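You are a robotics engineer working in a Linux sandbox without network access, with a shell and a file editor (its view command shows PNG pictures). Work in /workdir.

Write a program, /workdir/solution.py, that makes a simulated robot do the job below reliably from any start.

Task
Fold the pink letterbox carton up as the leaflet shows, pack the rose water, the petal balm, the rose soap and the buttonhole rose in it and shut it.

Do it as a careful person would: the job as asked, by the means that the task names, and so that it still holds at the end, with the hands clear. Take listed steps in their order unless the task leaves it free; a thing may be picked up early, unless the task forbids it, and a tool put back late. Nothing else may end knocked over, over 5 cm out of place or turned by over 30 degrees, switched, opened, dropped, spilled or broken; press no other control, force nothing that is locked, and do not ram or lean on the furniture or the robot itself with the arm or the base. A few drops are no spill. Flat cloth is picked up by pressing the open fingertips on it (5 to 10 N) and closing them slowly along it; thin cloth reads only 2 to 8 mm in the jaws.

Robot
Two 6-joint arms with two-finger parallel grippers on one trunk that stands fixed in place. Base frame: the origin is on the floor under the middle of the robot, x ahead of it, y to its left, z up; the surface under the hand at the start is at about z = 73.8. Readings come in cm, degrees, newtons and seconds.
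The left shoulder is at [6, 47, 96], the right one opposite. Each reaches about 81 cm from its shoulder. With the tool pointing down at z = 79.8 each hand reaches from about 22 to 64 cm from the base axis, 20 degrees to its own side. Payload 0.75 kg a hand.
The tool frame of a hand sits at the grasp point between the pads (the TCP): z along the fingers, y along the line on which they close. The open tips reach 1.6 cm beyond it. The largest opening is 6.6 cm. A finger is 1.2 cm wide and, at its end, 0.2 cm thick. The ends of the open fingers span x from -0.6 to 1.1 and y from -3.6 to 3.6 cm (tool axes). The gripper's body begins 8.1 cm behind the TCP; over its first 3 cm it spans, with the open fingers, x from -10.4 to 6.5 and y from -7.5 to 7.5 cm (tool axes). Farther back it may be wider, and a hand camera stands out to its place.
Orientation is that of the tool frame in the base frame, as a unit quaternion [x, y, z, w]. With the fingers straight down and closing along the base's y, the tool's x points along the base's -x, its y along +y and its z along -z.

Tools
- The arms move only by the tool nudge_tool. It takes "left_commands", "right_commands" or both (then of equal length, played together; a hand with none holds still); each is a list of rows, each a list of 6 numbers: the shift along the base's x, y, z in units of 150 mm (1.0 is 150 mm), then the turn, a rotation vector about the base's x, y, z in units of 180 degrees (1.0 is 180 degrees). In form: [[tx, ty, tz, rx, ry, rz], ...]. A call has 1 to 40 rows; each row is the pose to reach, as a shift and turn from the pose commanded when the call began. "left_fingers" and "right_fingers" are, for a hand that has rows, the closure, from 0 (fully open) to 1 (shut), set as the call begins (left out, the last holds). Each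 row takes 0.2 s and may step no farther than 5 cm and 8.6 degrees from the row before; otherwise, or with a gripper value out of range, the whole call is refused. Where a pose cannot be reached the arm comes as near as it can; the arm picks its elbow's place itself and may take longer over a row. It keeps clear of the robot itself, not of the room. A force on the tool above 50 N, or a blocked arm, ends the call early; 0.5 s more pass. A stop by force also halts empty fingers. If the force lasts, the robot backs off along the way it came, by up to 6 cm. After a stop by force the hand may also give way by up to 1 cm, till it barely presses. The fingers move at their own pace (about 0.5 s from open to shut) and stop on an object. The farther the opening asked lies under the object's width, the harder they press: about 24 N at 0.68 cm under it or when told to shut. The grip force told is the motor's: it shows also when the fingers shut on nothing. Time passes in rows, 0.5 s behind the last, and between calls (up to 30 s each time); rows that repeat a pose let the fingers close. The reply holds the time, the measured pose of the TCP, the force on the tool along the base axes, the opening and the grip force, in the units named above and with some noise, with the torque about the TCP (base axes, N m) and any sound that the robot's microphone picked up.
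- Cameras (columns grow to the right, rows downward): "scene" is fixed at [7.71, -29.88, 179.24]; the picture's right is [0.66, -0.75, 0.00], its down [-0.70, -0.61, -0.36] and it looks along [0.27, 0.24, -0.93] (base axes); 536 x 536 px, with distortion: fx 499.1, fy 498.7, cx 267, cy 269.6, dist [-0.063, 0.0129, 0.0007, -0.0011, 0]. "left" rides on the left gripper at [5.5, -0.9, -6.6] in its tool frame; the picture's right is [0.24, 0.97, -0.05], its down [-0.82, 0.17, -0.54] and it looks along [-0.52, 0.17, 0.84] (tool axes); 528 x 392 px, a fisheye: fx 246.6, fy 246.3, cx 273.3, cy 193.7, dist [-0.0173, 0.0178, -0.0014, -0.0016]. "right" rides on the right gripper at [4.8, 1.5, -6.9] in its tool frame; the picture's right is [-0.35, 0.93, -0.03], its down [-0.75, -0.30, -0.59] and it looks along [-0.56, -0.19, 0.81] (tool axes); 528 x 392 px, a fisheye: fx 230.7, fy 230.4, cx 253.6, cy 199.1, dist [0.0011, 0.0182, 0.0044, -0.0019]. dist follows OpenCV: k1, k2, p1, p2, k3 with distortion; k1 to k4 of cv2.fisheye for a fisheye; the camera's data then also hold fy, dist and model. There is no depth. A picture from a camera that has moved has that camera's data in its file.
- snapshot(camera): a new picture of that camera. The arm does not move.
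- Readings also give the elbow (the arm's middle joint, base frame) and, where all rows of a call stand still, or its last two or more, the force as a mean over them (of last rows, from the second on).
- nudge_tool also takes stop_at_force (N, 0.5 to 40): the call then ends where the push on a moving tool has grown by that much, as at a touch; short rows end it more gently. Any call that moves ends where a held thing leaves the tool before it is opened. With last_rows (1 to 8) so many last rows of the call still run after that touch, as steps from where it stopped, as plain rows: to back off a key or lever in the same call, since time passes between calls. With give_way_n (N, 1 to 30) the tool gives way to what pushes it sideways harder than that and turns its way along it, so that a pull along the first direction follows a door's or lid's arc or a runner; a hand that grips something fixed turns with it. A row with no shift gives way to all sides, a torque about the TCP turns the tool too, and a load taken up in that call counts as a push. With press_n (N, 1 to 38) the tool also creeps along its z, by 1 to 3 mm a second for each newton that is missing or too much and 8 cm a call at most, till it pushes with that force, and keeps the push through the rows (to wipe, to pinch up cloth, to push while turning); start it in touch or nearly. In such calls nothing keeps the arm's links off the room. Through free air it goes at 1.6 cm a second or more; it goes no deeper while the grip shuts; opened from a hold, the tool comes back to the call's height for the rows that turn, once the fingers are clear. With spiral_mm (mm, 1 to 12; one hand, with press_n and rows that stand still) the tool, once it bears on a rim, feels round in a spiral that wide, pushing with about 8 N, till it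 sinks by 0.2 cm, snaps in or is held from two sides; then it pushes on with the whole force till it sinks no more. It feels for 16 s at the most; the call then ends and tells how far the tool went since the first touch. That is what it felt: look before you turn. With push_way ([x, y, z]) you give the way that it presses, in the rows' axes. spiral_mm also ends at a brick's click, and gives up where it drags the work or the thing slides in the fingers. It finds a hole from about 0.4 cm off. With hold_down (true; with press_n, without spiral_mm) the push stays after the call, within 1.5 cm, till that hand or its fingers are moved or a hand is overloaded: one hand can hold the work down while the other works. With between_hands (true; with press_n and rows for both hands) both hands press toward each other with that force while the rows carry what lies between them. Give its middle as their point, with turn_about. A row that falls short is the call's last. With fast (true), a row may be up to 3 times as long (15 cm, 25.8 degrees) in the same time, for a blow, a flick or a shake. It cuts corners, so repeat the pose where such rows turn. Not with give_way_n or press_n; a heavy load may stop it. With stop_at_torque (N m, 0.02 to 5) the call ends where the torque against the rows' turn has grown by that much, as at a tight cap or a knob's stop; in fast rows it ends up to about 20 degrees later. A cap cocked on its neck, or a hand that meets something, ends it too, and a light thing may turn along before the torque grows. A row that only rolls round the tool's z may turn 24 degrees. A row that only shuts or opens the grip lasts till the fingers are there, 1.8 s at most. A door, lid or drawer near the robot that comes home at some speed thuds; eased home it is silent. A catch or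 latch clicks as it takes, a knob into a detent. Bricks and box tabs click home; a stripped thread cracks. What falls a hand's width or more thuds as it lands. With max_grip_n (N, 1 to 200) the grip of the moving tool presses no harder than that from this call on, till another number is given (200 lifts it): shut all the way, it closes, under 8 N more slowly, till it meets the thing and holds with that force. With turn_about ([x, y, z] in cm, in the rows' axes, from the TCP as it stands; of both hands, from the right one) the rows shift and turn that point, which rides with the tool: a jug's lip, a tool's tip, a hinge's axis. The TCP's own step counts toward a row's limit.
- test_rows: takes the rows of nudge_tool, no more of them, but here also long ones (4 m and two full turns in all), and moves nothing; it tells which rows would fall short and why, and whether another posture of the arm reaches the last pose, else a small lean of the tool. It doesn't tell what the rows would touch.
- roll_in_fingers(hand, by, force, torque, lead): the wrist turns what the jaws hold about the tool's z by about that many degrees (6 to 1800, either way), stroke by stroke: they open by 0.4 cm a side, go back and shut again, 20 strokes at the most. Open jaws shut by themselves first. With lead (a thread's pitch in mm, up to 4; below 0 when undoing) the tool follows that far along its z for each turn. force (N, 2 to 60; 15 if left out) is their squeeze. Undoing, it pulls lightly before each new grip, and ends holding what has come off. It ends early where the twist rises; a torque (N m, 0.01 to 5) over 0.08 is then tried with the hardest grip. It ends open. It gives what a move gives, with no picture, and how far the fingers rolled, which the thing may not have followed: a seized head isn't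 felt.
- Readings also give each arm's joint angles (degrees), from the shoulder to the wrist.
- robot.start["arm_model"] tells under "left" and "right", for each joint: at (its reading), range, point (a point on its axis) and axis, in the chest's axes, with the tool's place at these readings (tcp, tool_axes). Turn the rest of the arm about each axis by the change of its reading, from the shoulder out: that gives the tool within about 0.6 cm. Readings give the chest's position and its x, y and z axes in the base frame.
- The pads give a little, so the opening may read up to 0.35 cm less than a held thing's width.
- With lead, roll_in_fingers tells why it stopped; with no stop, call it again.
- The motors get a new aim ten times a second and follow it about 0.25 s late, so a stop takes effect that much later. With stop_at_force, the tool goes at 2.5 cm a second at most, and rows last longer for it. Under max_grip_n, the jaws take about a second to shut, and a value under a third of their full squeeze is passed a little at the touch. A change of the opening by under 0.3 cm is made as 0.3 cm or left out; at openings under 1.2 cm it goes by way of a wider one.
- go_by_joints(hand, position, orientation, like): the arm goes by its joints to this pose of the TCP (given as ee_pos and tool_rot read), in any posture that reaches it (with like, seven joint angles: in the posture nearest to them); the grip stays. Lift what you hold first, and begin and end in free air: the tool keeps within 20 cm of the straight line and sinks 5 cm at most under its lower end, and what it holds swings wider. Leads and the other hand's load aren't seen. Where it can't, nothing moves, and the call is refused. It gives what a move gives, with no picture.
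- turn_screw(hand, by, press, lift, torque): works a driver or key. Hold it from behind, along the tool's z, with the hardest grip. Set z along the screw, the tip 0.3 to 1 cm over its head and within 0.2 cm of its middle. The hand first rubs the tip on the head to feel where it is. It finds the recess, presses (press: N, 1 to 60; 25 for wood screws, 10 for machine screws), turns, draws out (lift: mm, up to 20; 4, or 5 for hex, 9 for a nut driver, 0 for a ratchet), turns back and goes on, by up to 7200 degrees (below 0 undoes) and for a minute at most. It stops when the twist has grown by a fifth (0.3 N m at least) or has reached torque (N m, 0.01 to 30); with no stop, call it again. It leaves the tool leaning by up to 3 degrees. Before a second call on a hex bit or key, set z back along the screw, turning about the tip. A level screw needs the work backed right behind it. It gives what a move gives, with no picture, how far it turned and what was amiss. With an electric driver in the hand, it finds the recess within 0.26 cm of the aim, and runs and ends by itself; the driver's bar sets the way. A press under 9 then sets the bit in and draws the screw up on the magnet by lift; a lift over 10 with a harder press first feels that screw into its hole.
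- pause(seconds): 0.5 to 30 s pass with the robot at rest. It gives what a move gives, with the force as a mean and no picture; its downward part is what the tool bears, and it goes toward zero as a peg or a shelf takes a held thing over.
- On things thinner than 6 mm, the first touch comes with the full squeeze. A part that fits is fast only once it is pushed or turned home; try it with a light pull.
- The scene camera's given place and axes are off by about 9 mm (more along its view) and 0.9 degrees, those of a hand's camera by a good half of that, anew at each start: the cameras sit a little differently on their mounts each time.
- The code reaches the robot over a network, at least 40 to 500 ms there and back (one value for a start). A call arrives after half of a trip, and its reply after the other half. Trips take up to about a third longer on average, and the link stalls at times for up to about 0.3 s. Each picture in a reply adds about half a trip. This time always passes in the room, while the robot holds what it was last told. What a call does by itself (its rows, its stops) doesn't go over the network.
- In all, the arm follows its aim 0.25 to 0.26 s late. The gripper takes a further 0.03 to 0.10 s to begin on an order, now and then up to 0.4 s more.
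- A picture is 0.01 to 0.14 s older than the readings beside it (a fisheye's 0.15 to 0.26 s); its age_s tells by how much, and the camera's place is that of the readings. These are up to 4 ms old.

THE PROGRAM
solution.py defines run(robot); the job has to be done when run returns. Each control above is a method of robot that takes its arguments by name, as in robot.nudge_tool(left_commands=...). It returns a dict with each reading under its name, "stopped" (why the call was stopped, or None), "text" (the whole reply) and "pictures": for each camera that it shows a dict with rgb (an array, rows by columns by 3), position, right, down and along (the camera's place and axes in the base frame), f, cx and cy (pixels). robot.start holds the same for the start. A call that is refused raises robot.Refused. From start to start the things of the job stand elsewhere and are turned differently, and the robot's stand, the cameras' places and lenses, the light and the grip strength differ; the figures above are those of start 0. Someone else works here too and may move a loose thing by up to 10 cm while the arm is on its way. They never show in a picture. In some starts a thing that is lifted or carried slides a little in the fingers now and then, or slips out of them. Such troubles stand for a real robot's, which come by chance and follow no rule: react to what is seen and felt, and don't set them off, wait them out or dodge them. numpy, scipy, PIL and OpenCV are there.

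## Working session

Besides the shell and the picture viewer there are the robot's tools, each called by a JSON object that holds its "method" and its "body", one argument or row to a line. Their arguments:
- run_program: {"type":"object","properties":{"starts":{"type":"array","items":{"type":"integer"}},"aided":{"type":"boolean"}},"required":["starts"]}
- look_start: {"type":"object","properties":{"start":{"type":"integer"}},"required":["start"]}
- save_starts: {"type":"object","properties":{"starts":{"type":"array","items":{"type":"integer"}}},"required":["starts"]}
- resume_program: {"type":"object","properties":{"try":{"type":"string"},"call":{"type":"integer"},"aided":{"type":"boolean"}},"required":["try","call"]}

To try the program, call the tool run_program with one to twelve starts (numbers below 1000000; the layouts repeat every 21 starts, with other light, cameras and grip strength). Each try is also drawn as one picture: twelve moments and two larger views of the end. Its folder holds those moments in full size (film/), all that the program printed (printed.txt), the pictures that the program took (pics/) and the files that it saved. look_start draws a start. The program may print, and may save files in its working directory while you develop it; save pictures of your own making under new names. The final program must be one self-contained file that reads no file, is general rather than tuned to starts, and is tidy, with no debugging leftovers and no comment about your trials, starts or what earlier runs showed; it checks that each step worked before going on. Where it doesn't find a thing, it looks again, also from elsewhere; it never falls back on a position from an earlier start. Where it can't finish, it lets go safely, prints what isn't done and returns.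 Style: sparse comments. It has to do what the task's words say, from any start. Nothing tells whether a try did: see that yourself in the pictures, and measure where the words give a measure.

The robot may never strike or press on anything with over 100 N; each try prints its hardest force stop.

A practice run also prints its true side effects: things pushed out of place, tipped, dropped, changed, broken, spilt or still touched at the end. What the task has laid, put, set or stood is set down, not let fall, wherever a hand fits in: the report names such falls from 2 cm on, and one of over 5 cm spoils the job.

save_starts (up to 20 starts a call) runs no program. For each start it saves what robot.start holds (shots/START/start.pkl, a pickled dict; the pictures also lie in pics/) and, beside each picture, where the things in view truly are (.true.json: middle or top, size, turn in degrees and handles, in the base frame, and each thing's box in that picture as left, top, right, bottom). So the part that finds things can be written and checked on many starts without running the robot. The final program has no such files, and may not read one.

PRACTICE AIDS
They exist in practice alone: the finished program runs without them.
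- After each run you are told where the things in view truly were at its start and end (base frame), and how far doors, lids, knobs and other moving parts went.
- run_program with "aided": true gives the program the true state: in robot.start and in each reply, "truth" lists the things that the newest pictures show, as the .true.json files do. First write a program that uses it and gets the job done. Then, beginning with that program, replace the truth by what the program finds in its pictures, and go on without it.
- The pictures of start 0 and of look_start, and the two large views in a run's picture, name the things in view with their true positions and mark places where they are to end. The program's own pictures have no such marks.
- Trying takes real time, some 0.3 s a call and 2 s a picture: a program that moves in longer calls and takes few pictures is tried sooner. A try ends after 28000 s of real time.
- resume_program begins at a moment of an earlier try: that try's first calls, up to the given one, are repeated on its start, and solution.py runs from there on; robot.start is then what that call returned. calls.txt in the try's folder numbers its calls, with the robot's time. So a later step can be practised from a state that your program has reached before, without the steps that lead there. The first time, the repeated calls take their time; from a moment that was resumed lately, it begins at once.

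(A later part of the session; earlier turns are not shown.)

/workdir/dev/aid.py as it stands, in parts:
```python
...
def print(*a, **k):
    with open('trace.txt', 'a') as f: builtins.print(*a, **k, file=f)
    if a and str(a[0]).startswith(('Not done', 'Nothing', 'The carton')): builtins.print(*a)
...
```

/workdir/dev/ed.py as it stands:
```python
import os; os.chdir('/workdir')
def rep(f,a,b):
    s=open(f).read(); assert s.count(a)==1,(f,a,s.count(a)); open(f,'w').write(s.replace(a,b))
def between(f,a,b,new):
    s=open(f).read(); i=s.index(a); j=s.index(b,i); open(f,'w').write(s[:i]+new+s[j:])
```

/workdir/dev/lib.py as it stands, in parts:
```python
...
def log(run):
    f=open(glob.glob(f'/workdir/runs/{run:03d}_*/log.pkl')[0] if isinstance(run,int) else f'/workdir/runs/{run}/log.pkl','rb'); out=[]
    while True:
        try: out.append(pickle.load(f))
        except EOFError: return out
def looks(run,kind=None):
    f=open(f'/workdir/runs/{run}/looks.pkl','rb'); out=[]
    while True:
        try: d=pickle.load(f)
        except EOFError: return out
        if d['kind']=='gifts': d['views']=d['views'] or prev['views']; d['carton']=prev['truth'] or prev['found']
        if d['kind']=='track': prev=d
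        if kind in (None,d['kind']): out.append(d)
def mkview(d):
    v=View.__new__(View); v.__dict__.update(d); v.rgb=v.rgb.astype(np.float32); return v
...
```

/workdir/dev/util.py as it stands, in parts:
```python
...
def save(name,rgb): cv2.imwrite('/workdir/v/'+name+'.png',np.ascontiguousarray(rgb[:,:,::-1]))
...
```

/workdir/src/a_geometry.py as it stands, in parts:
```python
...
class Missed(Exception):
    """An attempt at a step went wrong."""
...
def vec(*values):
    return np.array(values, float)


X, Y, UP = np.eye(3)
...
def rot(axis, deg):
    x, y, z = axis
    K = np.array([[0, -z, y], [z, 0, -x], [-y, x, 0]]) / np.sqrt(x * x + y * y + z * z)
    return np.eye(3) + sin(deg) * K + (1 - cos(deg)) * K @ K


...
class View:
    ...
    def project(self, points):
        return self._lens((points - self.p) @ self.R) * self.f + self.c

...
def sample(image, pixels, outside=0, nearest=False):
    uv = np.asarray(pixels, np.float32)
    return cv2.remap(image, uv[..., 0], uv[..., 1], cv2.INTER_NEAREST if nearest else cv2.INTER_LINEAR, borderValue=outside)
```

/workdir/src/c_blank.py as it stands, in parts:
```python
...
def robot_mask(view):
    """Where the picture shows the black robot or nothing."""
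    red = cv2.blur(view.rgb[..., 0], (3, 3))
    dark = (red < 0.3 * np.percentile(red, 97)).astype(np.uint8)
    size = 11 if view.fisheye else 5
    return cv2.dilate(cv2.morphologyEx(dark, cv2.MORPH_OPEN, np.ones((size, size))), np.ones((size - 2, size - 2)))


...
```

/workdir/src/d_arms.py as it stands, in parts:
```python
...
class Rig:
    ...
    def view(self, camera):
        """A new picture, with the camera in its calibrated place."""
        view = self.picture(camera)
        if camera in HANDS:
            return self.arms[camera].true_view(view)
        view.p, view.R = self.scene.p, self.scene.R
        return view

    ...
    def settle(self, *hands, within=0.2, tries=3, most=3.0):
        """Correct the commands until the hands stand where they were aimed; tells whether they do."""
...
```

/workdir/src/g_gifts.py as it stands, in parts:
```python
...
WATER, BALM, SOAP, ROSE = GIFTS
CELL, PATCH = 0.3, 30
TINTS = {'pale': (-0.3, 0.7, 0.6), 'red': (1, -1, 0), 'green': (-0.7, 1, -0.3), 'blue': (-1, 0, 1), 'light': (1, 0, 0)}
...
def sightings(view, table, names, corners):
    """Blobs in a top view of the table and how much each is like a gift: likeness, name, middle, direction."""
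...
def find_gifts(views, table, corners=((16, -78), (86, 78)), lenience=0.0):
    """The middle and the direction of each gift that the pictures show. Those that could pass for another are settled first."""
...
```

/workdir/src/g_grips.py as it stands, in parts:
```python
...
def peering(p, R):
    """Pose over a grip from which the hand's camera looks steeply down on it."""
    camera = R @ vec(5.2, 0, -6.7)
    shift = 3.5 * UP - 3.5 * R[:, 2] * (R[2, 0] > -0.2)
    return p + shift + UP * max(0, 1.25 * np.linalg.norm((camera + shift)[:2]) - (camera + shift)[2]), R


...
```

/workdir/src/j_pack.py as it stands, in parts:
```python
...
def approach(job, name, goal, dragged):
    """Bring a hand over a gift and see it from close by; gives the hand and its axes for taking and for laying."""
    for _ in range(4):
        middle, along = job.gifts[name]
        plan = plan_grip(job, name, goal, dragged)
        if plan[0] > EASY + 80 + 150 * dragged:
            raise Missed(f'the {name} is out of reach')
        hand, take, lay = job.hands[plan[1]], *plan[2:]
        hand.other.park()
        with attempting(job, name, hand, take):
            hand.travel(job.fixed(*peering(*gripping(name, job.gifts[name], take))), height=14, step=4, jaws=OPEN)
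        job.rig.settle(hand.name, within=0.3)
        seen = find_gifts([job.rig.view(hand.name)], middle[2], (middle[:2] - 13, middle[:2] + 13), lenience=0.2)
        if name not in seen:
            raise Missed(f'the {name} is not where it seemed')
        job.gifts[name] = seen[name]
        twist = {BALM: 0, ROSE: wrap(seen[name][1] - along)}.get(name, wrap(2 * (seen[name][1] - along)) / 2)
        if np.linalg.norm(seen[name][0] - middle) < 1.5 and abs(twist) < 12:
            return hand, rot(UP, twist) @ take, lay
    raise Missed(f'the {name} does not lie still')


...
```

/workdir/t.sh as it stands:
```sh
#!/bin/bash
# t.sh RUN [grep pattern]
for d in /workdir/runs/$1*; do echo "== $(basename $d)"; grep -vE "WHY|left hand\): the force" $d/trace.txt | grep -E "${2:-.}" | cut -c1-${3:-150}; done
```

```bash
cd /workdir && cat dev/lib.py; cat dev/aid.py | head -120; ls runs/098_start116/pics | sed -n '1,5p'; ls runs/098_start116/pics | grep -E '^(30[0-9]|31[0-2])'; ./t.sh 098_start116 '' 200 | sed -n '20,60p'
```

```text
import glob as _g
for _f in sorted(_g.glob('/workdir/src/*.py')): exec(compile(open(_f).read(),_f,'exec'))
from util import loadpic,truths,start,save,grid,lastrun,pickle,json,glob,os
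def overlay(view,carton,scale=1,col=(0,255,0)):
    im=cv2.resize(view.rgb.astype(np.uint8),None,fx=scale,fy=scale,interpolation=cv2.INTER_CUBIC)
    for p in (view.project(carton.edges()[0])+0.5)*scale-0.5:
        if abs(p).max()<5000: cv2.circle(im,(int(round(p[0])),int(round(p[1]))),0 if scale==1 else 1,col,-1)
    return im
exec(open('/workdir/dev/devtail.py').read())

def log(run):
    f=open(glob.glob(f'/workdir/runs/{run:03d}_*/log.pkl')[0] if isinstance(run,int) else f'/workdir/runs/{run}/log.pkl','rb'); out=[]
    while True:
        try: out.append(pickle.load(f))
        except EOFError: return out
def looks(run,kind=None):
    f=open(f'/workdir/runs/{run}/looks.pkl','rb'); out=[]
    while True:
        try: d=pickle.load(f)
        except EOFError: return out
        if d['kind']=='gifts': d['views']=d['views'] or prev['views']; d['carton']=prev['truth'] or prev['found']
        if d['kind']=='track': prev=d
        if kind in (None,d['kind']): out.append(d)
def mkview(d):
    v=View.__new__(View); v.__dict__.update(d); v.rgb=v.rgb.astype(np.float32); return v
def crop(view,carton,im,half=98,scale=2):
    u,v=(view.project(carton.at(0,5,0))*scale).astype(int); h=half*scale
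    im=np.pad(im,((h,h),(h,h),(0,0))); return im[v:v+2*h,u:u+2*h]
DEV['lenient'] = True
import builtins
def print(*a, **k):
    with open('trace.txt', 'a') as f: builtins.print(*a, **k, file=f)
    if a and str(a[0]).startswith(('Not done', 'Nothing', 'The carton')): builtins.print(*a)
def _packview(v): return dict(v.__dict__, rgb=v.rgb.astype(np.uint8))
def _cs(c): return (c.origin, c.yaw, c.angles)
def _fresh(): return [TN[k] for k, t in DEV['T'].items() if k in TN and t['n'] > DEV['n'] - 3]
def _keep(kind, views, **kw):
    pickle.dump(dict(kind=kind, n=DEV['n'], views=[_packview(v) for v in views], what=DEV.get('what'), arms={h: (a.pose, a.opening, a.q) for h, a in DEV_JOB[0].rig.arms.items()}, **kw), open('looks.pkl', 'ab'))
DEV_JOB = [None]
def true_gift(name, table):
    t = DEV['T'][name]; p = vec(*t['centre']) + DEV['ref'][0]; p[2] = table
    a = t['yaw'] - 90 * (name == ROSE); hint = DEV_JOB[0].gifts.get(name, (0, 0))[1]
    return p, a + 180 * (name == ROSE and cos(a - hint) < 0)
def _aided(): return 'carton' in DEV['T']
_look = Job.look
def _devlook(self, *outcomes, moved=2):
    prior = self.carton; t0 = time.process_time(); _look(self, *outcomes, moved=moved); dt = time.process_time() - t0
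    c = self.carton; t = true_carton(prior) if _aided() else None; expected = outcomes[0] if outcomes else {}
    _keep('track', self.views, prior=_cs(prior), expected=expected, outcomes=outcomes, moved=moved, trust=[1] + [0.4 if h.holds else 1 for h in self.hands.values()], truth=t and _cs(t), fresh=_fresh(), found=_cs(c))
    err = ''
    if t:
        d = t.local(c.origin)[:2]
        err = ' ERR' + (f' {d.round(2)} {wrap(c.yaw - t.yaw):.1f}' if np.linalg.norm(d) > .3 or abs(wrap(c.yaw - t.yaw)) > 1.3 else '') + ''.join(f' {n}={c.angles[n]:.0f}/{t.angles[n]:.0f}' for n in _fresh() if n not in ('top', 'inner') and abs(c.angles[n] - t.angles[n]) > (6 if n in expected else 99))
    if outcomes or moved > 2 or len(err) > 4:
        print(f"{DEV['last']['time_s']:.0f}s {DEV.get('what', '')[:14]}", tr(*expected) if t else f"[{DEV['n']}] {c.origin[:2].round(1)} y{c.yaw:.0f} " + ' '.join(f'{n}={c.angles[n]:.0f}' for n in expected), f'a{Sight(self.views[0]).agreement(c):.2f}', err * (len(err) > 4))
Job.look = _devlook
_find_gifts = find_gifts
def find_gifts(views, table, *a, **k):
    t = {n: true_gift(n, table) for n in GIFTS if n in DEV['T']} if _aided() else None
    g = _find_gifts(views, table, *a, **k); job = DEV_JOB[0]
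    if k.get('lenience') == 0.25:
        print('  inside', {n[-4:]: job.carton.local(v[0])[:2].round(1).tolist() for n, v in g.items()})
    elif a:
        p = (a[0][0] + a[0][1]) / 2; name = min(job.gifts, key=lambda n: np.linalg.norm(job.gifts[n][0][:2] - p))
        _keep('close', views, name=name, prior=p, truth=t and t[name], found=g, carton=_cs(job.carton))
        print(f"  [{DEV['n']}] {name[-5:]}", *([f"at {g[name][0][:2].round(1)} {g[name][1]:.0f}", f'err {(g[name][0] - t[name][0])[:2].round(1)}' if t else ''] if name in g else ['NOT SEEN']))
    else:
        _keep('gifts', views if len(views) < 3 else [], truth=t, found=g)
        for n in GIFTS:
            if n in job.packed: continue
            if n not in g or t and n in t and np.linalg.norm((g[n][0] - t[n][0])[:2]) > 2: print('  GIFT ERR', DEV['n'], n, g.get(n), t and t.get(n))
    return g
_init = Job.__init__
def _devinit(self, *a):
    _init(self, *a); DEV_JOB[0] = self
    if _aided(): true_carton(self.carton)
    if 'calfit' in DEV: print('cal', len(DEV['calfit'][1]), np.sort(DEV['calfit'][1])[-3:].round(1), DEV.get('ref'))
    save_state('cal')
Job.__init__ = _devinit
def save_state(name):
    job = DEV_JOB[0]; DEV.pop('cal', None); out, globals()['print'] = print, lambda *a, **k: None
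    job.rig.scene.rgb = None
    checkpoint(f"{DEV['n']}", job.rig, job.carton, {k: v for k, v in job.__dict__.items() if k not in ('rig', 'carton', 'hands', 'fore', 'rear', 'views')}, {h: x.holds for h, x in job.hands.items()})
    globals()['print'] = out
def load_state(robot, run, call):
    d, (rig, carton, rest, holds) = unpack(pickle.load(open(f'/workdir/runs/{run}/ck_{call}.pkl', 'rb')))
    DEV.update(d); rig.robot = robot
    if robot is not None: _note(robot.start)
    job = Job.__new__(Job); _init(job, rig, carton); job.__dict__.update(rest); DEV_JOB[0] = job
    for h, x in holds.items(): job.hands[h].holds = x
    return job
_insist, _until = Job.insist, Job.until
def _devinsist(self, what, *a, **k):
    DEV['what'] = what; _insist(self, what, *a, **k); save_state(what); DEV['what'] = ''
def _devuntil(self, what, *a, **k):
    DEV['what'] = what; _until(self, what, *a, **k); save_state(what); DEV['what'] = ''
Job.insist, Job.until = _devinsist, _devuntil
full_run = run
def resume(robot):
    """Find the checkpoint that belongs to the resumed moment."""
    for f in sorted(glob.glob('/workdir/runs/*/ck_*.pkl'), reverse=True):
        last = pickle.load(open(f, 'rb'))[0].get('last', {})
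        if abs(last.get('time_s', -99) - robot.start['time_s']) < 8 and all(np.linalg.norm(vec(*last[k]) - robot.start[k]) < 0.15 for k in ('left_ee_pos', 'right_ee_pos')):
            print('resumed', f)
            return load_state(robot, f.split('/')[3], f.split('ck_')[1][:-4])
    raise SystemExit('no checkpoint')
def skip(job, *whats):
    inner = Job.insist
    Job.insist = lambda self, what, *a, **k: None if what in whats else inner(self, what, *a, **k)
000_left.json
000_left.png
000_right.json
000_right.png
000_scene.json
301_scene.json
301_scene.png
302_left.json
302_left.png
303_right.json
303_right.png
307_scene.json
307_scene.png
308_left.json
308_left.png
309_right.json
309_right.png
499s slide the cart [198] c42.7,-0.6 y172  a0.50 
535s fold a back ea [213] c42.4,-0.4 y170 inner=89 be+=87 a0.53 
558s fold a back ea [222] c42.9,0.0 y172 be-=85 a0.53 
  level 0.12 -0.18 29.8
621s raise the back [244] c43.4,-0.2 y170 back=36 lid=26 flap=-2 top=90 a0.57 
643s bend a wing in [253] c43.4,-0.2 y170 back=36 lid=26 wing+=68 a0.49 
668s bend a wing in [262] c43.4,-0.2 y170 back=36 wing-=69 lid=26 flap=-4 a0.49 
693s bend the flap  [271] c43.4,-0.2 y170 back=1 lid=7 flap=69 a0.49 
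714s crease a wing [277] c43.4,-0.2 y170 wing-=99 lid=5 a0.46 
732s crease a wing [283] c43.5,-0.1 y170 lid=6 wing+=96 a0.47  ERR wing+=105/96
  [296] water at [ 33.8 -41.9] 156 err [ 0.9 -0.4]
  [311]  balm NOT SEEN
pack: the petal balm is not where it seemed
  inside {'ater': [-5.4, -1.0]}
  [323]  balm NOT SEEN
pack: the petal balm is not where it seemed
  inside {'ater': [-5.4, -1.0]}
  [335]  soap at [44.3 37. ] 8 err [-0.2  0. ]
  [350]  rose at [ 55.9 -35.3] 20 err [-0.1  0.6]
  [365]  balm NOT SEEN
pack: the petal balm is not where it seemed
  inside {'ater': [-5.4, -1.0], 'rose': [0.5, 4.2], 'soap': [5.2, -2.3]}
  [378]  balm NOT SEEN
pack: the petal balm is not where it seemed
  inside {'ater': [-5.4, -1.0], 'rose': [0.3, 4.0], 'soap': [5.2, -2.3]}
  [390]  balm NOT SEEN
pack: the petal balm is not where it seemed
  inside {'ater': [-5.4, -1.0], 'rose': [0.3, 4.0], 'soap': [5.2, -2.3]}
  [404]  balm NOT SEEN
pack: the petal balm is not where it seemed
  inside {'ater': [-5.4, -1.0], 'rose': [0.3, 4.0], 'soap': [5.2, -2.3]}
  [417]  balm NOT SEEN
pack: the petal balm is not where it seemed
  inside {'ater': [-5.4, -1.0], 'rose': [0.5, 4.2], 'soap': [5.2, -2.3]}
  [431]  balm NOT SEEN
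pack: the petal balm is not where it seemed
  inside {'ater': [-5.4, -1.0], 'rose': [0.3, 4.0], 'soap': [5.2, -2.3]}
  [446]  balm NOT SEEN
pack: the petal balm is not where it seemed
  inside {'ater': [-5.4, -1.0], 'rose': [0.3, 4.0], 'soap': [5.1, -2.3]}
  [459]  balm NOT SEEN
```

```bash
cd /workdir/dev && export OMP_NUM_THREADS=1 OPENBLAS_NUM_THREADS=1 && cat > q1.py <<'E'
from lib import *
L=looks('098_start116')
ims=[]
for d in L:
    if d['kind']=='close' and d['name']==BALM:
        v=mkview(d['views'][0]); t=d['truth']
        s=sorted([x for x in sightings(v,t[0][2],[BALM],(d['prior']-13,d['prior']+13))],key=lambda s:-s[0])[:3]
        print(d['n'],d['prior'].round(1),t[0].round(1),v.p.round(1),[(round(float(x[0]),2),x[2].round(1)) for x in s])
        if len(ims)<2:
            im=v.rgb.astype(np.uint8).copy(); u=v.project((t[0]+2.3*UP)[None])[0]; cv2.circle(im,tuple(int(a) for a in u),2,(255,0,0),-1); ims.append(im)
    if d['kind']=='gifts' and 280<d['n']<300:
        sc=mkview(d['views'][0]); ims.append(cv2.resize(sc.rgb.astype(np.uint8),(392,392)))
save('vp',np.hstack(ims))
E
python3 q1.py
```

```text
311 [73.4 35.2] [73.4 35.2 73.9] [65.3 35.  86.7] [(0.49, array([74.3, 35.5, 73.9])), (0.27, array([76.7, 25.9, 73.9])), (0.16, array([71.9, 47.5, 73.9]))]
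323 [73.4 35.2] [73.4 35.2 73.9] [65.2 35.1 86.5] [(0.47, array([74. , 35.5, 73.9])), (0.28, array([76.7, 25.9, 73.9])), (0.17, array([71.9, 48.4, 73.9]))]
365 [73.4 35.2] [73.4 35.2 73.9] [65.4 34.9 86.8] [(0.4, array([74.3, 35.5, 73.9])), (0.27, array([77. , 25.6, 73.9])), (0.17, array([71.9, 47.2, 73.9]))]
378 [73.4 35.2] [73.4 35.2 73.9] [65.3 34.9 86.6] [(0.5, array([74.3, 35.5, 73.9])), (0.28, array([77. , 25.6, 73.9])), (0.19, array([71.9, 47.8, 73.9]))]
390 [73.4 35.2] [73.4 35.2 73.9] [65.2 34.7 86.6] [(0.64, array([74.3, 35.2, 73.9])), (0.29, array([77. , 25.6, 73.9])), (0.18, array([71.9, 47.2, 73.9]))]
404 [73.4 35.2] [73.4 35.2 73.9] [65.3 35.  87. ] [(0.39, array([80.3, 25.6, 73.9])), (0.29, array([74.3, 35.2, 73.9])), (0.16, array([71.9, 47.2, 73.9]))]
417 [73.4 35.2] [73.4 35.2 73.9] [65.5 35.  86.9] [(0.29, array([77.3, 25.6, 73.9])), (0.23, array([74. , 35.2, 73.9])), (0.16, array([71.9, 46.9, 73.9]))]
431 [73.4 35.2] [73.4 35.2 73.9] [65.3 35.1 86.5] [(0.4, array([74.3, 35.5, 73.9])), (0.29, array([77. , 25.9, 73.9])), (0.18, array([71.9, 47.2, 73.9]))]
446 [73.4 35.2] [73.4 35.2 73.9] [65.3 34.8 86.9] [(0.41, array([74.3, 35.2, 73.9])), (0.28, array([77. , 25.6, 73.9])), (0.18, array([71.9, 47.2, 73.9]))]
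459 [73.4 35.2] [73.4 35.2 73.9] [65.3 34.9 86.8] [(0.37, array([74.3, 35.2, 73.9])), (0.28, array([77. , 25.6, 73.9])), (0.19, array([71.9, 47.8, 73.9]))]
```

View /workdir/v/vp.png

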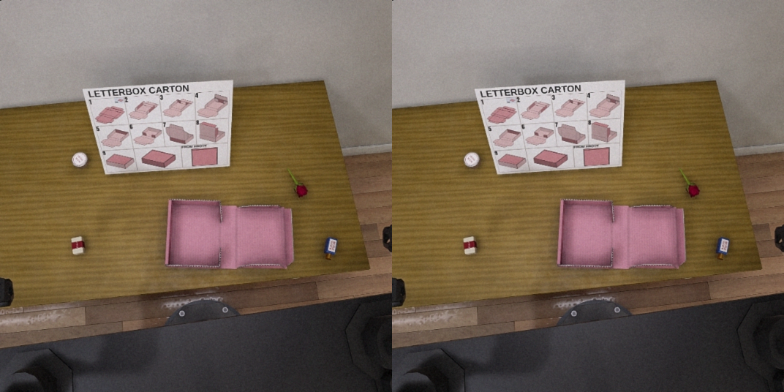

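```bash
cd /workdir/dev && export OMP_NUM_THREADS=1 OPENBLAS_NUM_THREADS=1 && cat > q1.py <<'E'
from lib import *
L=looks('098_start116')
ims=[]
for d in L:
    if d['kind']=='close' and d['name']==BALM:
        v=mkview(d['views'][0]); t=d['truth']
        im=v.rgb.astype(np.uint8).copy(); u=v.project((t[0]+2.3*UP)[None])[0]; cv2.circle(im,tuple(int(a) for a in u),2,(255,0,0),-1); ims.append(im)
        xs,ys=(np.arange(c-10,c+10,CELL) for c in d['prior'])
        g=np.stack(np.meshgrid(xs,ys,t[0][2]),-1)[:,:,0]; px=v.project(g+2.3*UP)
        top=sample(v.rgb,px); m=sample(robot_mask(v),px,1,True)
        top[m>0,1]=200
        ims.append(cv2.resize(top.astype(np.uint8),(392,392)))
        pale=np.log(sample(v.rgb,px)+12)@np.float32(TINTS['pale']); pale=(pale-pale.min())/np.ptp(pale)*255
        ims.append(cv2.resize(np.dstack([pale]*3).astype(np.uint8),(392,392)))
        break
save('vp',np.hstack(ims))
E
python3 q1.py
```

```text
(no output)
```

View /workdir/v/vp.png

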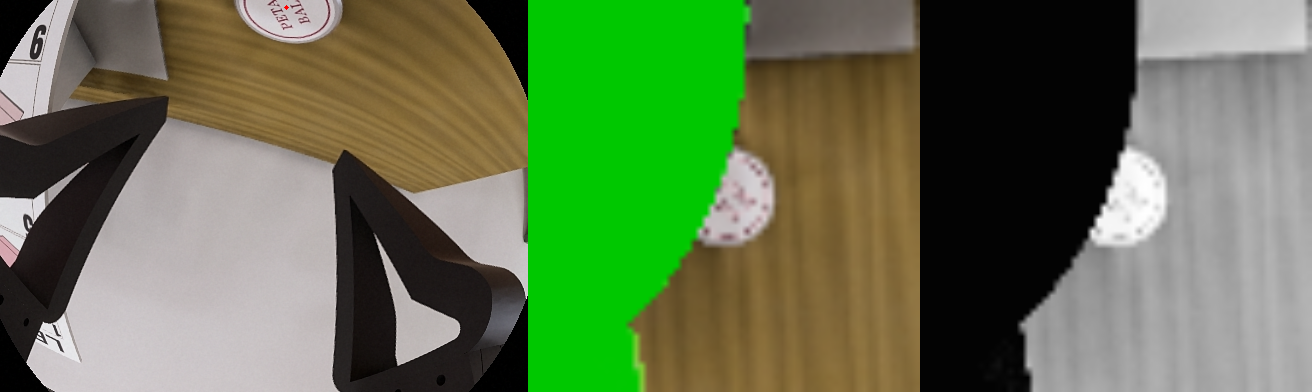

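```bash
cd /workdir && python3 - <<'E'
import sys; sys.path.insert(0,'/workdir/dev')
from ed import *
rep('src/g_grips.py','''    camera = R @ vec(5.2, 0, -6.7)
    shift = 3.5 * UP - 3.5 * R[:, 2] * (R[2, 0] > -0.2)
    return p + shift + UP * max(0, 1.25 * np.linalg.norm((camera + shift)[:2]) - (camera + shift)[2]), R
''','''    steeper = R @ rot(Y, max(0, -np.degrees(np.arcsin(R[2, 0])) - 28))
    shift = 3.5 * UP - 3.5 * R[:, 2] * (R[2, 0] > -0.2) + 20 * (steeper - R)[:, 2] * [1, 1, 0]
    camera = steeper @ vec(5.2, 0, -6.7) + shift
    return p + shift + UP * max(0, 1.25 * np.linalg.norm(camera[:2]) - camera[2]), steeper
''')
rep('src/j_pack.py','''        job.rig.settle(hand.name, within=0.3)
        seen = find_gifts([job.rig.view(hand.name)], middle[2], (middle[:2] - 13, middle[:2] + 13), lenience=0.2)
        if name not in seen:
            raise Missed(f'the {name} is not where it seemed')
''','''            job.rig.settle(hand.name, within=0.3)
            seen = find_gifts([job.rig.view(hand.name)], middle[2], (middle[:2] - 13, middle[:2] + 13), lenience=0.2)
            if name not in seen:
                raise Missed(f'the {name} is not where it seemed')
''')
E
./t.sh 098_start120 '' 120 | head -40; ./t.sh 098_start118 slide 120 | head -30;  ./t.sh 098_start115 slide 120 | head -30; cat dev/show.py
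```

```text
== 098_start120
cal 20 [2.4 3.9 4. ] (array([ 0.1 ,  0.42, 73.63]), np.float64(0.42126398733921633))
  [51] water at [37.1 30.4] 168 err [-1.   0.2]
138s slide the cart [77] c41.7,0.2 y-161  a0.73 
157s slide the cart [87] c41.5,0.6 y-162  a0.73 
175s slide the cart [97] c41.4,0.9 y-163  a0.73 
194s slide the cart [107] c41.3,1.4 y-165  a0.72 
213s slide the cart [117] c41.3,1.9 y-167  a0.72 
231s slide the cart [127] c41.3,2.4 y-169  a0.72 
249s slide the cart [137] c41.3,2.7 y-170  a0.71 
267s slide the cart [147] c41.4,2.9 y-171  a0.72 
284s slide the cart [157] c41.5,3.0 y-171  a0.71 
302s slide the cart [167] c41.6,3.1 y-171  a0.72 
320s slide the cart [177] c41.7,3.2 y-172  a0.71 
338s slide the cart [187] c41.7,3.2 y-172  a0.72 
356s slide the cart [197] c41.8,3.3 y-172  a0.71 
373s slide the cart [207] c41.8,3.3 y-172  a0.72 
391s slide the cart [217] c41.9,3.4 y-172  a0.72 
409s slide the cart [227] c42.0,3.4 y-172  a0.73 
427s slide the cart [237] c42.0,3.5 y-173  a0.73 
445s slide the cart [247] c42.1,3.5 y-173  a0.73 
463s slide the cart [257] c42.1,3.6 y-173  a0.72 
480s slide the cart [267] c42.2,3.6 y-173  a0.73 
498s slide the cart [277] c42.2,3.7 y-173  a0.72 
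515s slide the cart [287] c42.3,3.7 y-173  a0.73 
532s slide the cart [297] c42.3,3.8 y-174  a0.73 
549s slide the cart [307] c42.3,3.8 y-174  a0.73 
566s slide the cart [317] c42.3,3.8 y-174  a0.73 
584s slide the cart [327] c42.3,3.8 y-174  a0.73 
601s slide the cart [337] c42.3,3.8 y-174  a0.73 
618s slide the cart [347] c42.3,3.9 y-174  a0.73 
635s slide the cart [357] c42.4,3.9 y-174  a0.73 
653s slide the cart [367] c42.4,3.9 y-174  a0.73 
Not done: folding the carton, packing the gifts, shutting the lid (could not slide the carton into reach).
== 098_start118
211s slide the cart [102] c41.8,3.9 y-170  a0.77 
230s slide the cart [112] c41.7,4.0 y-171  a0.77 
249s slide the cart [122] c41.6,4.1 y-172  a0.77 
269s slide the cart [132] c41.5,4.2 y-173  a0.73 
288s slide the cart [142] c41.5,4.4 y-174  a0.74 
308s slide the cart [152] c41.5,4.5 y-175  a0.77 
327s slide the cart [162] c41.5,4.5 y-176  a0.76 
345s slide the cart [172] c41.5,4.6 y-176  a0.76 
364s slide the cart [182] c41.5,4.6 y-176  a0.78 
383s slide the cart [192] c41.5,4.6 y-176  a0.76 
402s slide the cart [202] c41.5,4.7 y-177  a0.77 
421s slide the cart [212] c41.5,4.7 y-177  a0.77 
439s slide the cart [222] c41.6,4.7 y-177  a0.77 
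458s slide the cart [232] c41.6,4.7 y-177  a0.77 
477s slide the cart [242] c41.6,4.7 y-177  a0.76 
837s slide the cart [380] c41.8,4.4 y-178  a0.61 
856s slide the cart [390] c41.9,4.0 y-179  a0.58 
875s slide the cart [400] c41.9,3.4 y179  a0.60 
894s slide the cart [410] c42.1,2.4 y177  a0.60 
914s slide the cart [420] c42.1,1.8 y176  a0.61 
933s slide the cart [430] c42.1,1.4 y175  a0.61 
952s slide the cart [440] c42.1,1.3 y174  a0.59 
971s slide the cart [450] c42.1,1.1 y174  a0.61 
991s slide the cart [460] c42.1,1.1 y174  a0.61 
1011s slide the cart [470] c42.1,1.0 y174  a0.61 
1030s slide the cart [480] c42.1,0.9 y173  a0.60 
== 098_start115
177s slide the cart [88] c43.8,1.0 y159  a0.80 
199s slide the cart [98] c44.0,2.5 y163  a0.78 
220s slide the cart [108] c44.0,3.4 y166  a0.79 
241s slide the cart [118] c43.9,4.3 y169  a0.79 
261s slide the cart [128] c43.8,5.3 y172  a0.77 
281s slide the cart [138] c43.7,5.6 y174  a0.75 
300s slide the cart [148] c43.6,5.9 y175  a0.77 
320s slide the cart [158] c43.5,6.1 y176  a0.77 
340s slide the cart [168] c43.5,6.2 y177  a0.78 
358s slide the cart [178] c43.4,6.2 y177  a0.75 
377s slide the cart [188] c43.3,6.3 y178  a0.74 
709s slide the cart [310] c43.0,4.6 y176  a0.56 
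730s slide the cart [320] c42.8,3.7 y175  a0.54 
749s slide the cart [330] c42.6,2.5 y174  a0.54 
769s slide the cart [340] c42.4,0.9 y173  a0.55 
import sys
from lib import *
run,a,b=sys.argv[1],int(sys.argv[2]),int(sys.argv[3]); hands=sys.argv[4:] or ['left']
T={}
for n,name,last,arms,t in log(run):
    T.update(t)
    if a<=n<=b:
        ct=T['carton']; ref=pickle.load(open(sorted(glob.glob(f"/workdir/runs/{run}/ck_*.pkl") or glob.glob(f"/workdir/runs/0[789]?_{run.split('_')[1]}/ck_*.pkl"))[0],'rb'))[0]['ref']
        c=Carton(vec(*ct['centre'][:2],0)+ref[0],ct['yaw'])
        s=f'{n} {name[:5]}'
        for h in hands:
            sent,aim,pose=arms[h]
            z=pose[1][:,2]@c.R
            s+=f" | {h[0]} tip{c.local(pose[0]+pose[1]@TIP).round(1)} e{((pose[0]-aim[0])@c.R).round(1)} tilt{np.degrees(np.arcsin(z[1])):.0f} F{(vec(*last[h+'_ft_force'])@c.R).round(0)} o{last[h+'_opening']} g{last[h+'_finger_force']}"
        print(s, f"t{ct['tilt']}", ' '.join(f"{TN[k]}={v['now']:.0f}" for k,v in t.items() if TN.get(k) in os.environ.get('K','front top inner').split()), (last['stopped'] or '')[:0]+('STOP' if last['stopped'] else ''))
4-shots/0..20 saved.  v/ = scratch pictures. dev/ = code parts
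5:Arm = ViperX/ALOHA: wrist centre = tcp-19.97*z, must be <=59.3 from shoulder. A row that falls short resets the commanded pose. Arm very soft (~3 N/cm); friction dead band: shoulder +-1.3 deg, elbow .4, waist .15, wrist pitch .3. Force reading noise +-2N, useless for light touch.
6-Start command orientation probably exactly DOWN. True pose = fk(q+dq)+shift, camera mount error up to 1.4cm; edge fit on blank gives it to ~1mm.
7-Code: src/*.py concatenated by build.sh -> solution.py (dev/exp.py = experiment + checkpoints)
8-Robot platform: x<18, z 80..83.3. Fingertip in tool frame: x -0.2..0.75, z 1.6. Stiffness ~[60,70,230,10,37,10] Nm/rad. Hand pics may be overexposed (start 4).
9-calibrate() works (run 006_start14/16/4, checkpoint 'cal' at call 44). Use resume_program + restore(robot,run,name) in dev/exp.py. Each run reply costs ~2k tokens/start.
10-Stiffness really ~[43,265,227,10,37,10]; tangential ~1 N/cm. Holding arm is soft sideways: pushing edge with other hand drags the carton. Self-collision checker works on COMMANDED poses with margin (hands ~15cm apart blocked; gripper body must stay x>~20 near platform); reply key '<hand> hand out of reach, ...' then cmd resets.
11-PRY WORKS (run 018): open gripper, outer finger's pad, lean 10deg, finger pressed on table (-4N ff) while pushing edge (4N ff), then lift; other hand holds 25N. Creases soft (<1N), springback ~20deg at 35deg.
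--
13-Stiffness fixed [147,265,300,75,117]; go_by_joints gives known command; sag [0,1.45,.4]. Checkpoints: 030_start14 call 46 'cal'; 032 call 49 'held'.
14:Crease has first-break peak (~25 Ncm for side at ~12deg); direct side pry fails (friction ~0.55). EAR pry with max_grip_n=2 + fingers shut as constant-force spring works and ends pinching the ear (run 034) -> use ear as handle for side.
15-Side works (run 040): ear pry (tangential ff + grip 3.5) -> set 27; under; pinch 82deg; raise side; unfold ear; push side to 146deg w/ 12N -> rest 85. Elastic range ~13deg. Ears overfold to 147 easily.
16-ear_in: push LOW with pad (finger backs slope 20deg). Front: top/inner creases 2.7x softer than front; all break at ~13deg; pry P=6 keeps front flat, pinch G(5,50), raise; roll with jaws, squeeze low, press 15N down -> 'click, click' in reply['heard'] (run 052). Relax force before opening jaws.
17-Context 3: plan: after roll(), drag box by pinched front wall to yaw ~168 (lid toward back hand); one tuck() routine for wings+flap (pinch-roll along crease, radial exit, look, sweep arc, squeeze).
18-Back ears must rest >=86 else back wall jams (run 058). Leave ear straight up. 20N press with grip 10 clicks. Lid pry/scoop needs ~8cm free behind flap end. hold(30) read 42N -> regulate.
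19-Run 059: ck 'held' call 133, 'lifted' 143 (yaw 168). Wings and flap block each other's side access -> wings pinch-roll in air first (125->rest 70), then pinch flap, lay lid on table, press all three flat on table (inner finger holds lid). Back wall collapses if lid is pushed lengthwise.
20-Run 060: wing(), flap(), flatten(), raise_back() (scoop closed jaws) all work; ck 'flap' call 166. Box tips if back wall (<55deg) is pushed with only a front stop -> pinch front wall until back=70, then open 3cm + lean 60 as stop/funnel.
--
```

```bash
cd /workdir && cat src/b_carton.py
```

```text
# ---------------------------------------------------------------- the carton
# Carton frame: origin under the middle of its bottom, +Y toward the lid, Z up. '+' and '-' name the two X sides.

HALF = 0.14


def blank_panels():
    """name: (parent, point on its crease, crease axis, outline), as the blank lies flat."""
    def both(half):
        return half + [(-x, y) for x, y in half[::-1]]

    panels = {
        'bottom': (None, (0, 0), (1, 0), both([(10.15, -8.15), (10.15, 8.15)])),
        'front': ('bottom', (0, -8.15), (-1, 0), both([(10.2, -13.5), (10.2, -8.15)])),
        'top': ('front', (0, -13.5), (-1, 0), both([(9.9, -14.2), (9.9, -13.5)])),
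        'inner': ('top', (0, -14.2), (-1, 0),
                  both([(3.9, -19.3), (4.1, -19.6), (7.1, -19.6), (7.3, -19.3), (9.55, -19.3), (9.9, -14.2)])),
        'back': ('bottom', (0, 8.15), (1, 0), both([(10.2, 8.15), (10.2, 13.45)])),
        'lid': ('back', (0, 13.45), (1, 0), both([(9.7, 13.45), (9.7, 28.7)])),
        'flap': ('lid', (0, 28.7), (1, 0), both([(9.2, 28.7), (8.0, 33.2)]))}
    paired = {
        'side': ('bottom', (10.15, 0), (0, -1), [(10.15, -7.8), (15.45, -7.8), (15.45, 7.8), (10.15, 7.8)]),
        'front ear': ('side', (0, -7.8), (-1, 0), [(10.5, -7.8), (10.5, -13.8), (14.25, -13.8), (15.15, -11.85), (15.15, -7.8)]),
        'back ear': ('side', (0, 7.8), (1, 0), [(15.3, 7.8), (15.3, 11.85), (14.3, 13.8), (10.5, 13.8), (10.5, 7.8)]),
        'wing': ('lid', (9.7, 0), (0, -1), [(9.7, 13.95), (11.0, 14.6), (12.6, 16.2), (14.2, 18.9), (14.2, 26.3), (9.7, 28.0)])}
    for s, sign in ((1, '+'), (-1, '-')):
        for name, (parent, at, axis, outline) in paired.items():
            panels[name + sign] = (parent + sign * (parent == 'side'), (s * at[0], at[1]), (axis[0], s * axis[1]),
                                   [(s * x, y) for x, y in outline][::s])
    return panels


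PANELS = blank_panels()
NAMES = list(PANELS)
OUTLINES = [np.array(panel[3], np.float32) for panel in PANELS.values()]


def edge_samples(step=0.5):
    """Points along the outlines and slots: panel number, place, outward normal and the panel beyond, if any."""
    slots = [(0, np.array([(c - 1.8, -7.8), (c - 1.8, -7.35), (c + 1.8, -7.35), (c + 1.8, -7.8)])) for c in (5.6, -5.6)]
    rows = []
    for k, (panel, loop) in enumerate(list(enumerate(OUTLINES)) + slots):
        for a, b in zip(loop, np.roll(loop, -1, 0)):
            n = max(1, int(np.linalg.norm(b - a) / step))
            out = unit([b[1] - a[1], a[0] - b[0]])
            for t in (np.arange(n) + 0.5) / n:
                p = a + (b - a) * t
                beyond = tuple(map(float, p + 0.03 * out))
                others = [i for i, o in enumerate(OUTLINES) if k < len(OUTLINES) and cv2.pointPolygonTest(o, beyond, False) > 0]
                rows.append([panel, *p, 0, *out, 0, max(others, default=-1)])
    rows = np.array(rows)
    return rows[:, 0].astype(int), rows[:, 1:4], rows[:, 4:7], rows[:, 7].astype(int)


EDGE_PANEL, EDGE_AT, EDGE_OUT, EDGE_BEYOND = edge_samples()
EDGE_CREASE = EDGE_BEYOND >= 0


class Carton:
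    """Where the carton stands and how far each crease is folded."""

    def __init__(self, origin, yaw, angles=None):
        self.origin, self.yaw, self.R = vec(*origin), yaw, rot(UP, yaw)
        self.angles = {name: 0.0 for name in NAMES[1:]} | (angles or {})
        self.poses = {'bottom': (self.origin + HALF * UP, self.R)}
        for name in NAMES[1:]:
            parent, at, axis, _ = PANELS[name]
            (t, R), fold, o = self.poses[parent], rot((*axis, 0), self.angles[name]), vec(*at, 0)
            self.poses[name] = (t + R @ (o - fold @ o), R @ fold)

    def folded(self, angles):
        return Carton(self.origin, self.yaw, self.angles | angles)

    def apart(self, other):
        """How far this pose lies from another, at the front or the back wall."""
        return max(np.linalg.norm(self.at(0, y, 0) - other.at(0, y, 0)) for y in (-8, 8))

    def at(self, x, y, z):
        return self.origin + self.R @ vec(x, y, z)

    def way(self, x, y, z=0):
        return self.R @ vec(x, y, z)

    def local(self, points):
        return (points - self.origin) @ self.R

    def to_base(self, p, R):
        return self.at(*p), self.R @ R

    def to_local(self, p, R):
        return self.local(p), self.R.T @ R

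    def on(self, name, x, y, z=0):
        t, R = self.poses[name]
        return t + R @ vec(x, y, z)

    def edges(self):
        """Edge samples in the base frame: place, outward normal and the panel's normal."""
        t = np.array([self.poses[n][0] for n in NAMES])[EDGE_PANEL]
        R = np.array([self.poses[n][1] for n in NAMES])[EDGE_PANEL]
        return t + np.einsum('nij,nj->ni', R, EDGE_AT), np.einsum('nij,nj->ni', R, EDGE_OUT), R[:, :, 2]
```

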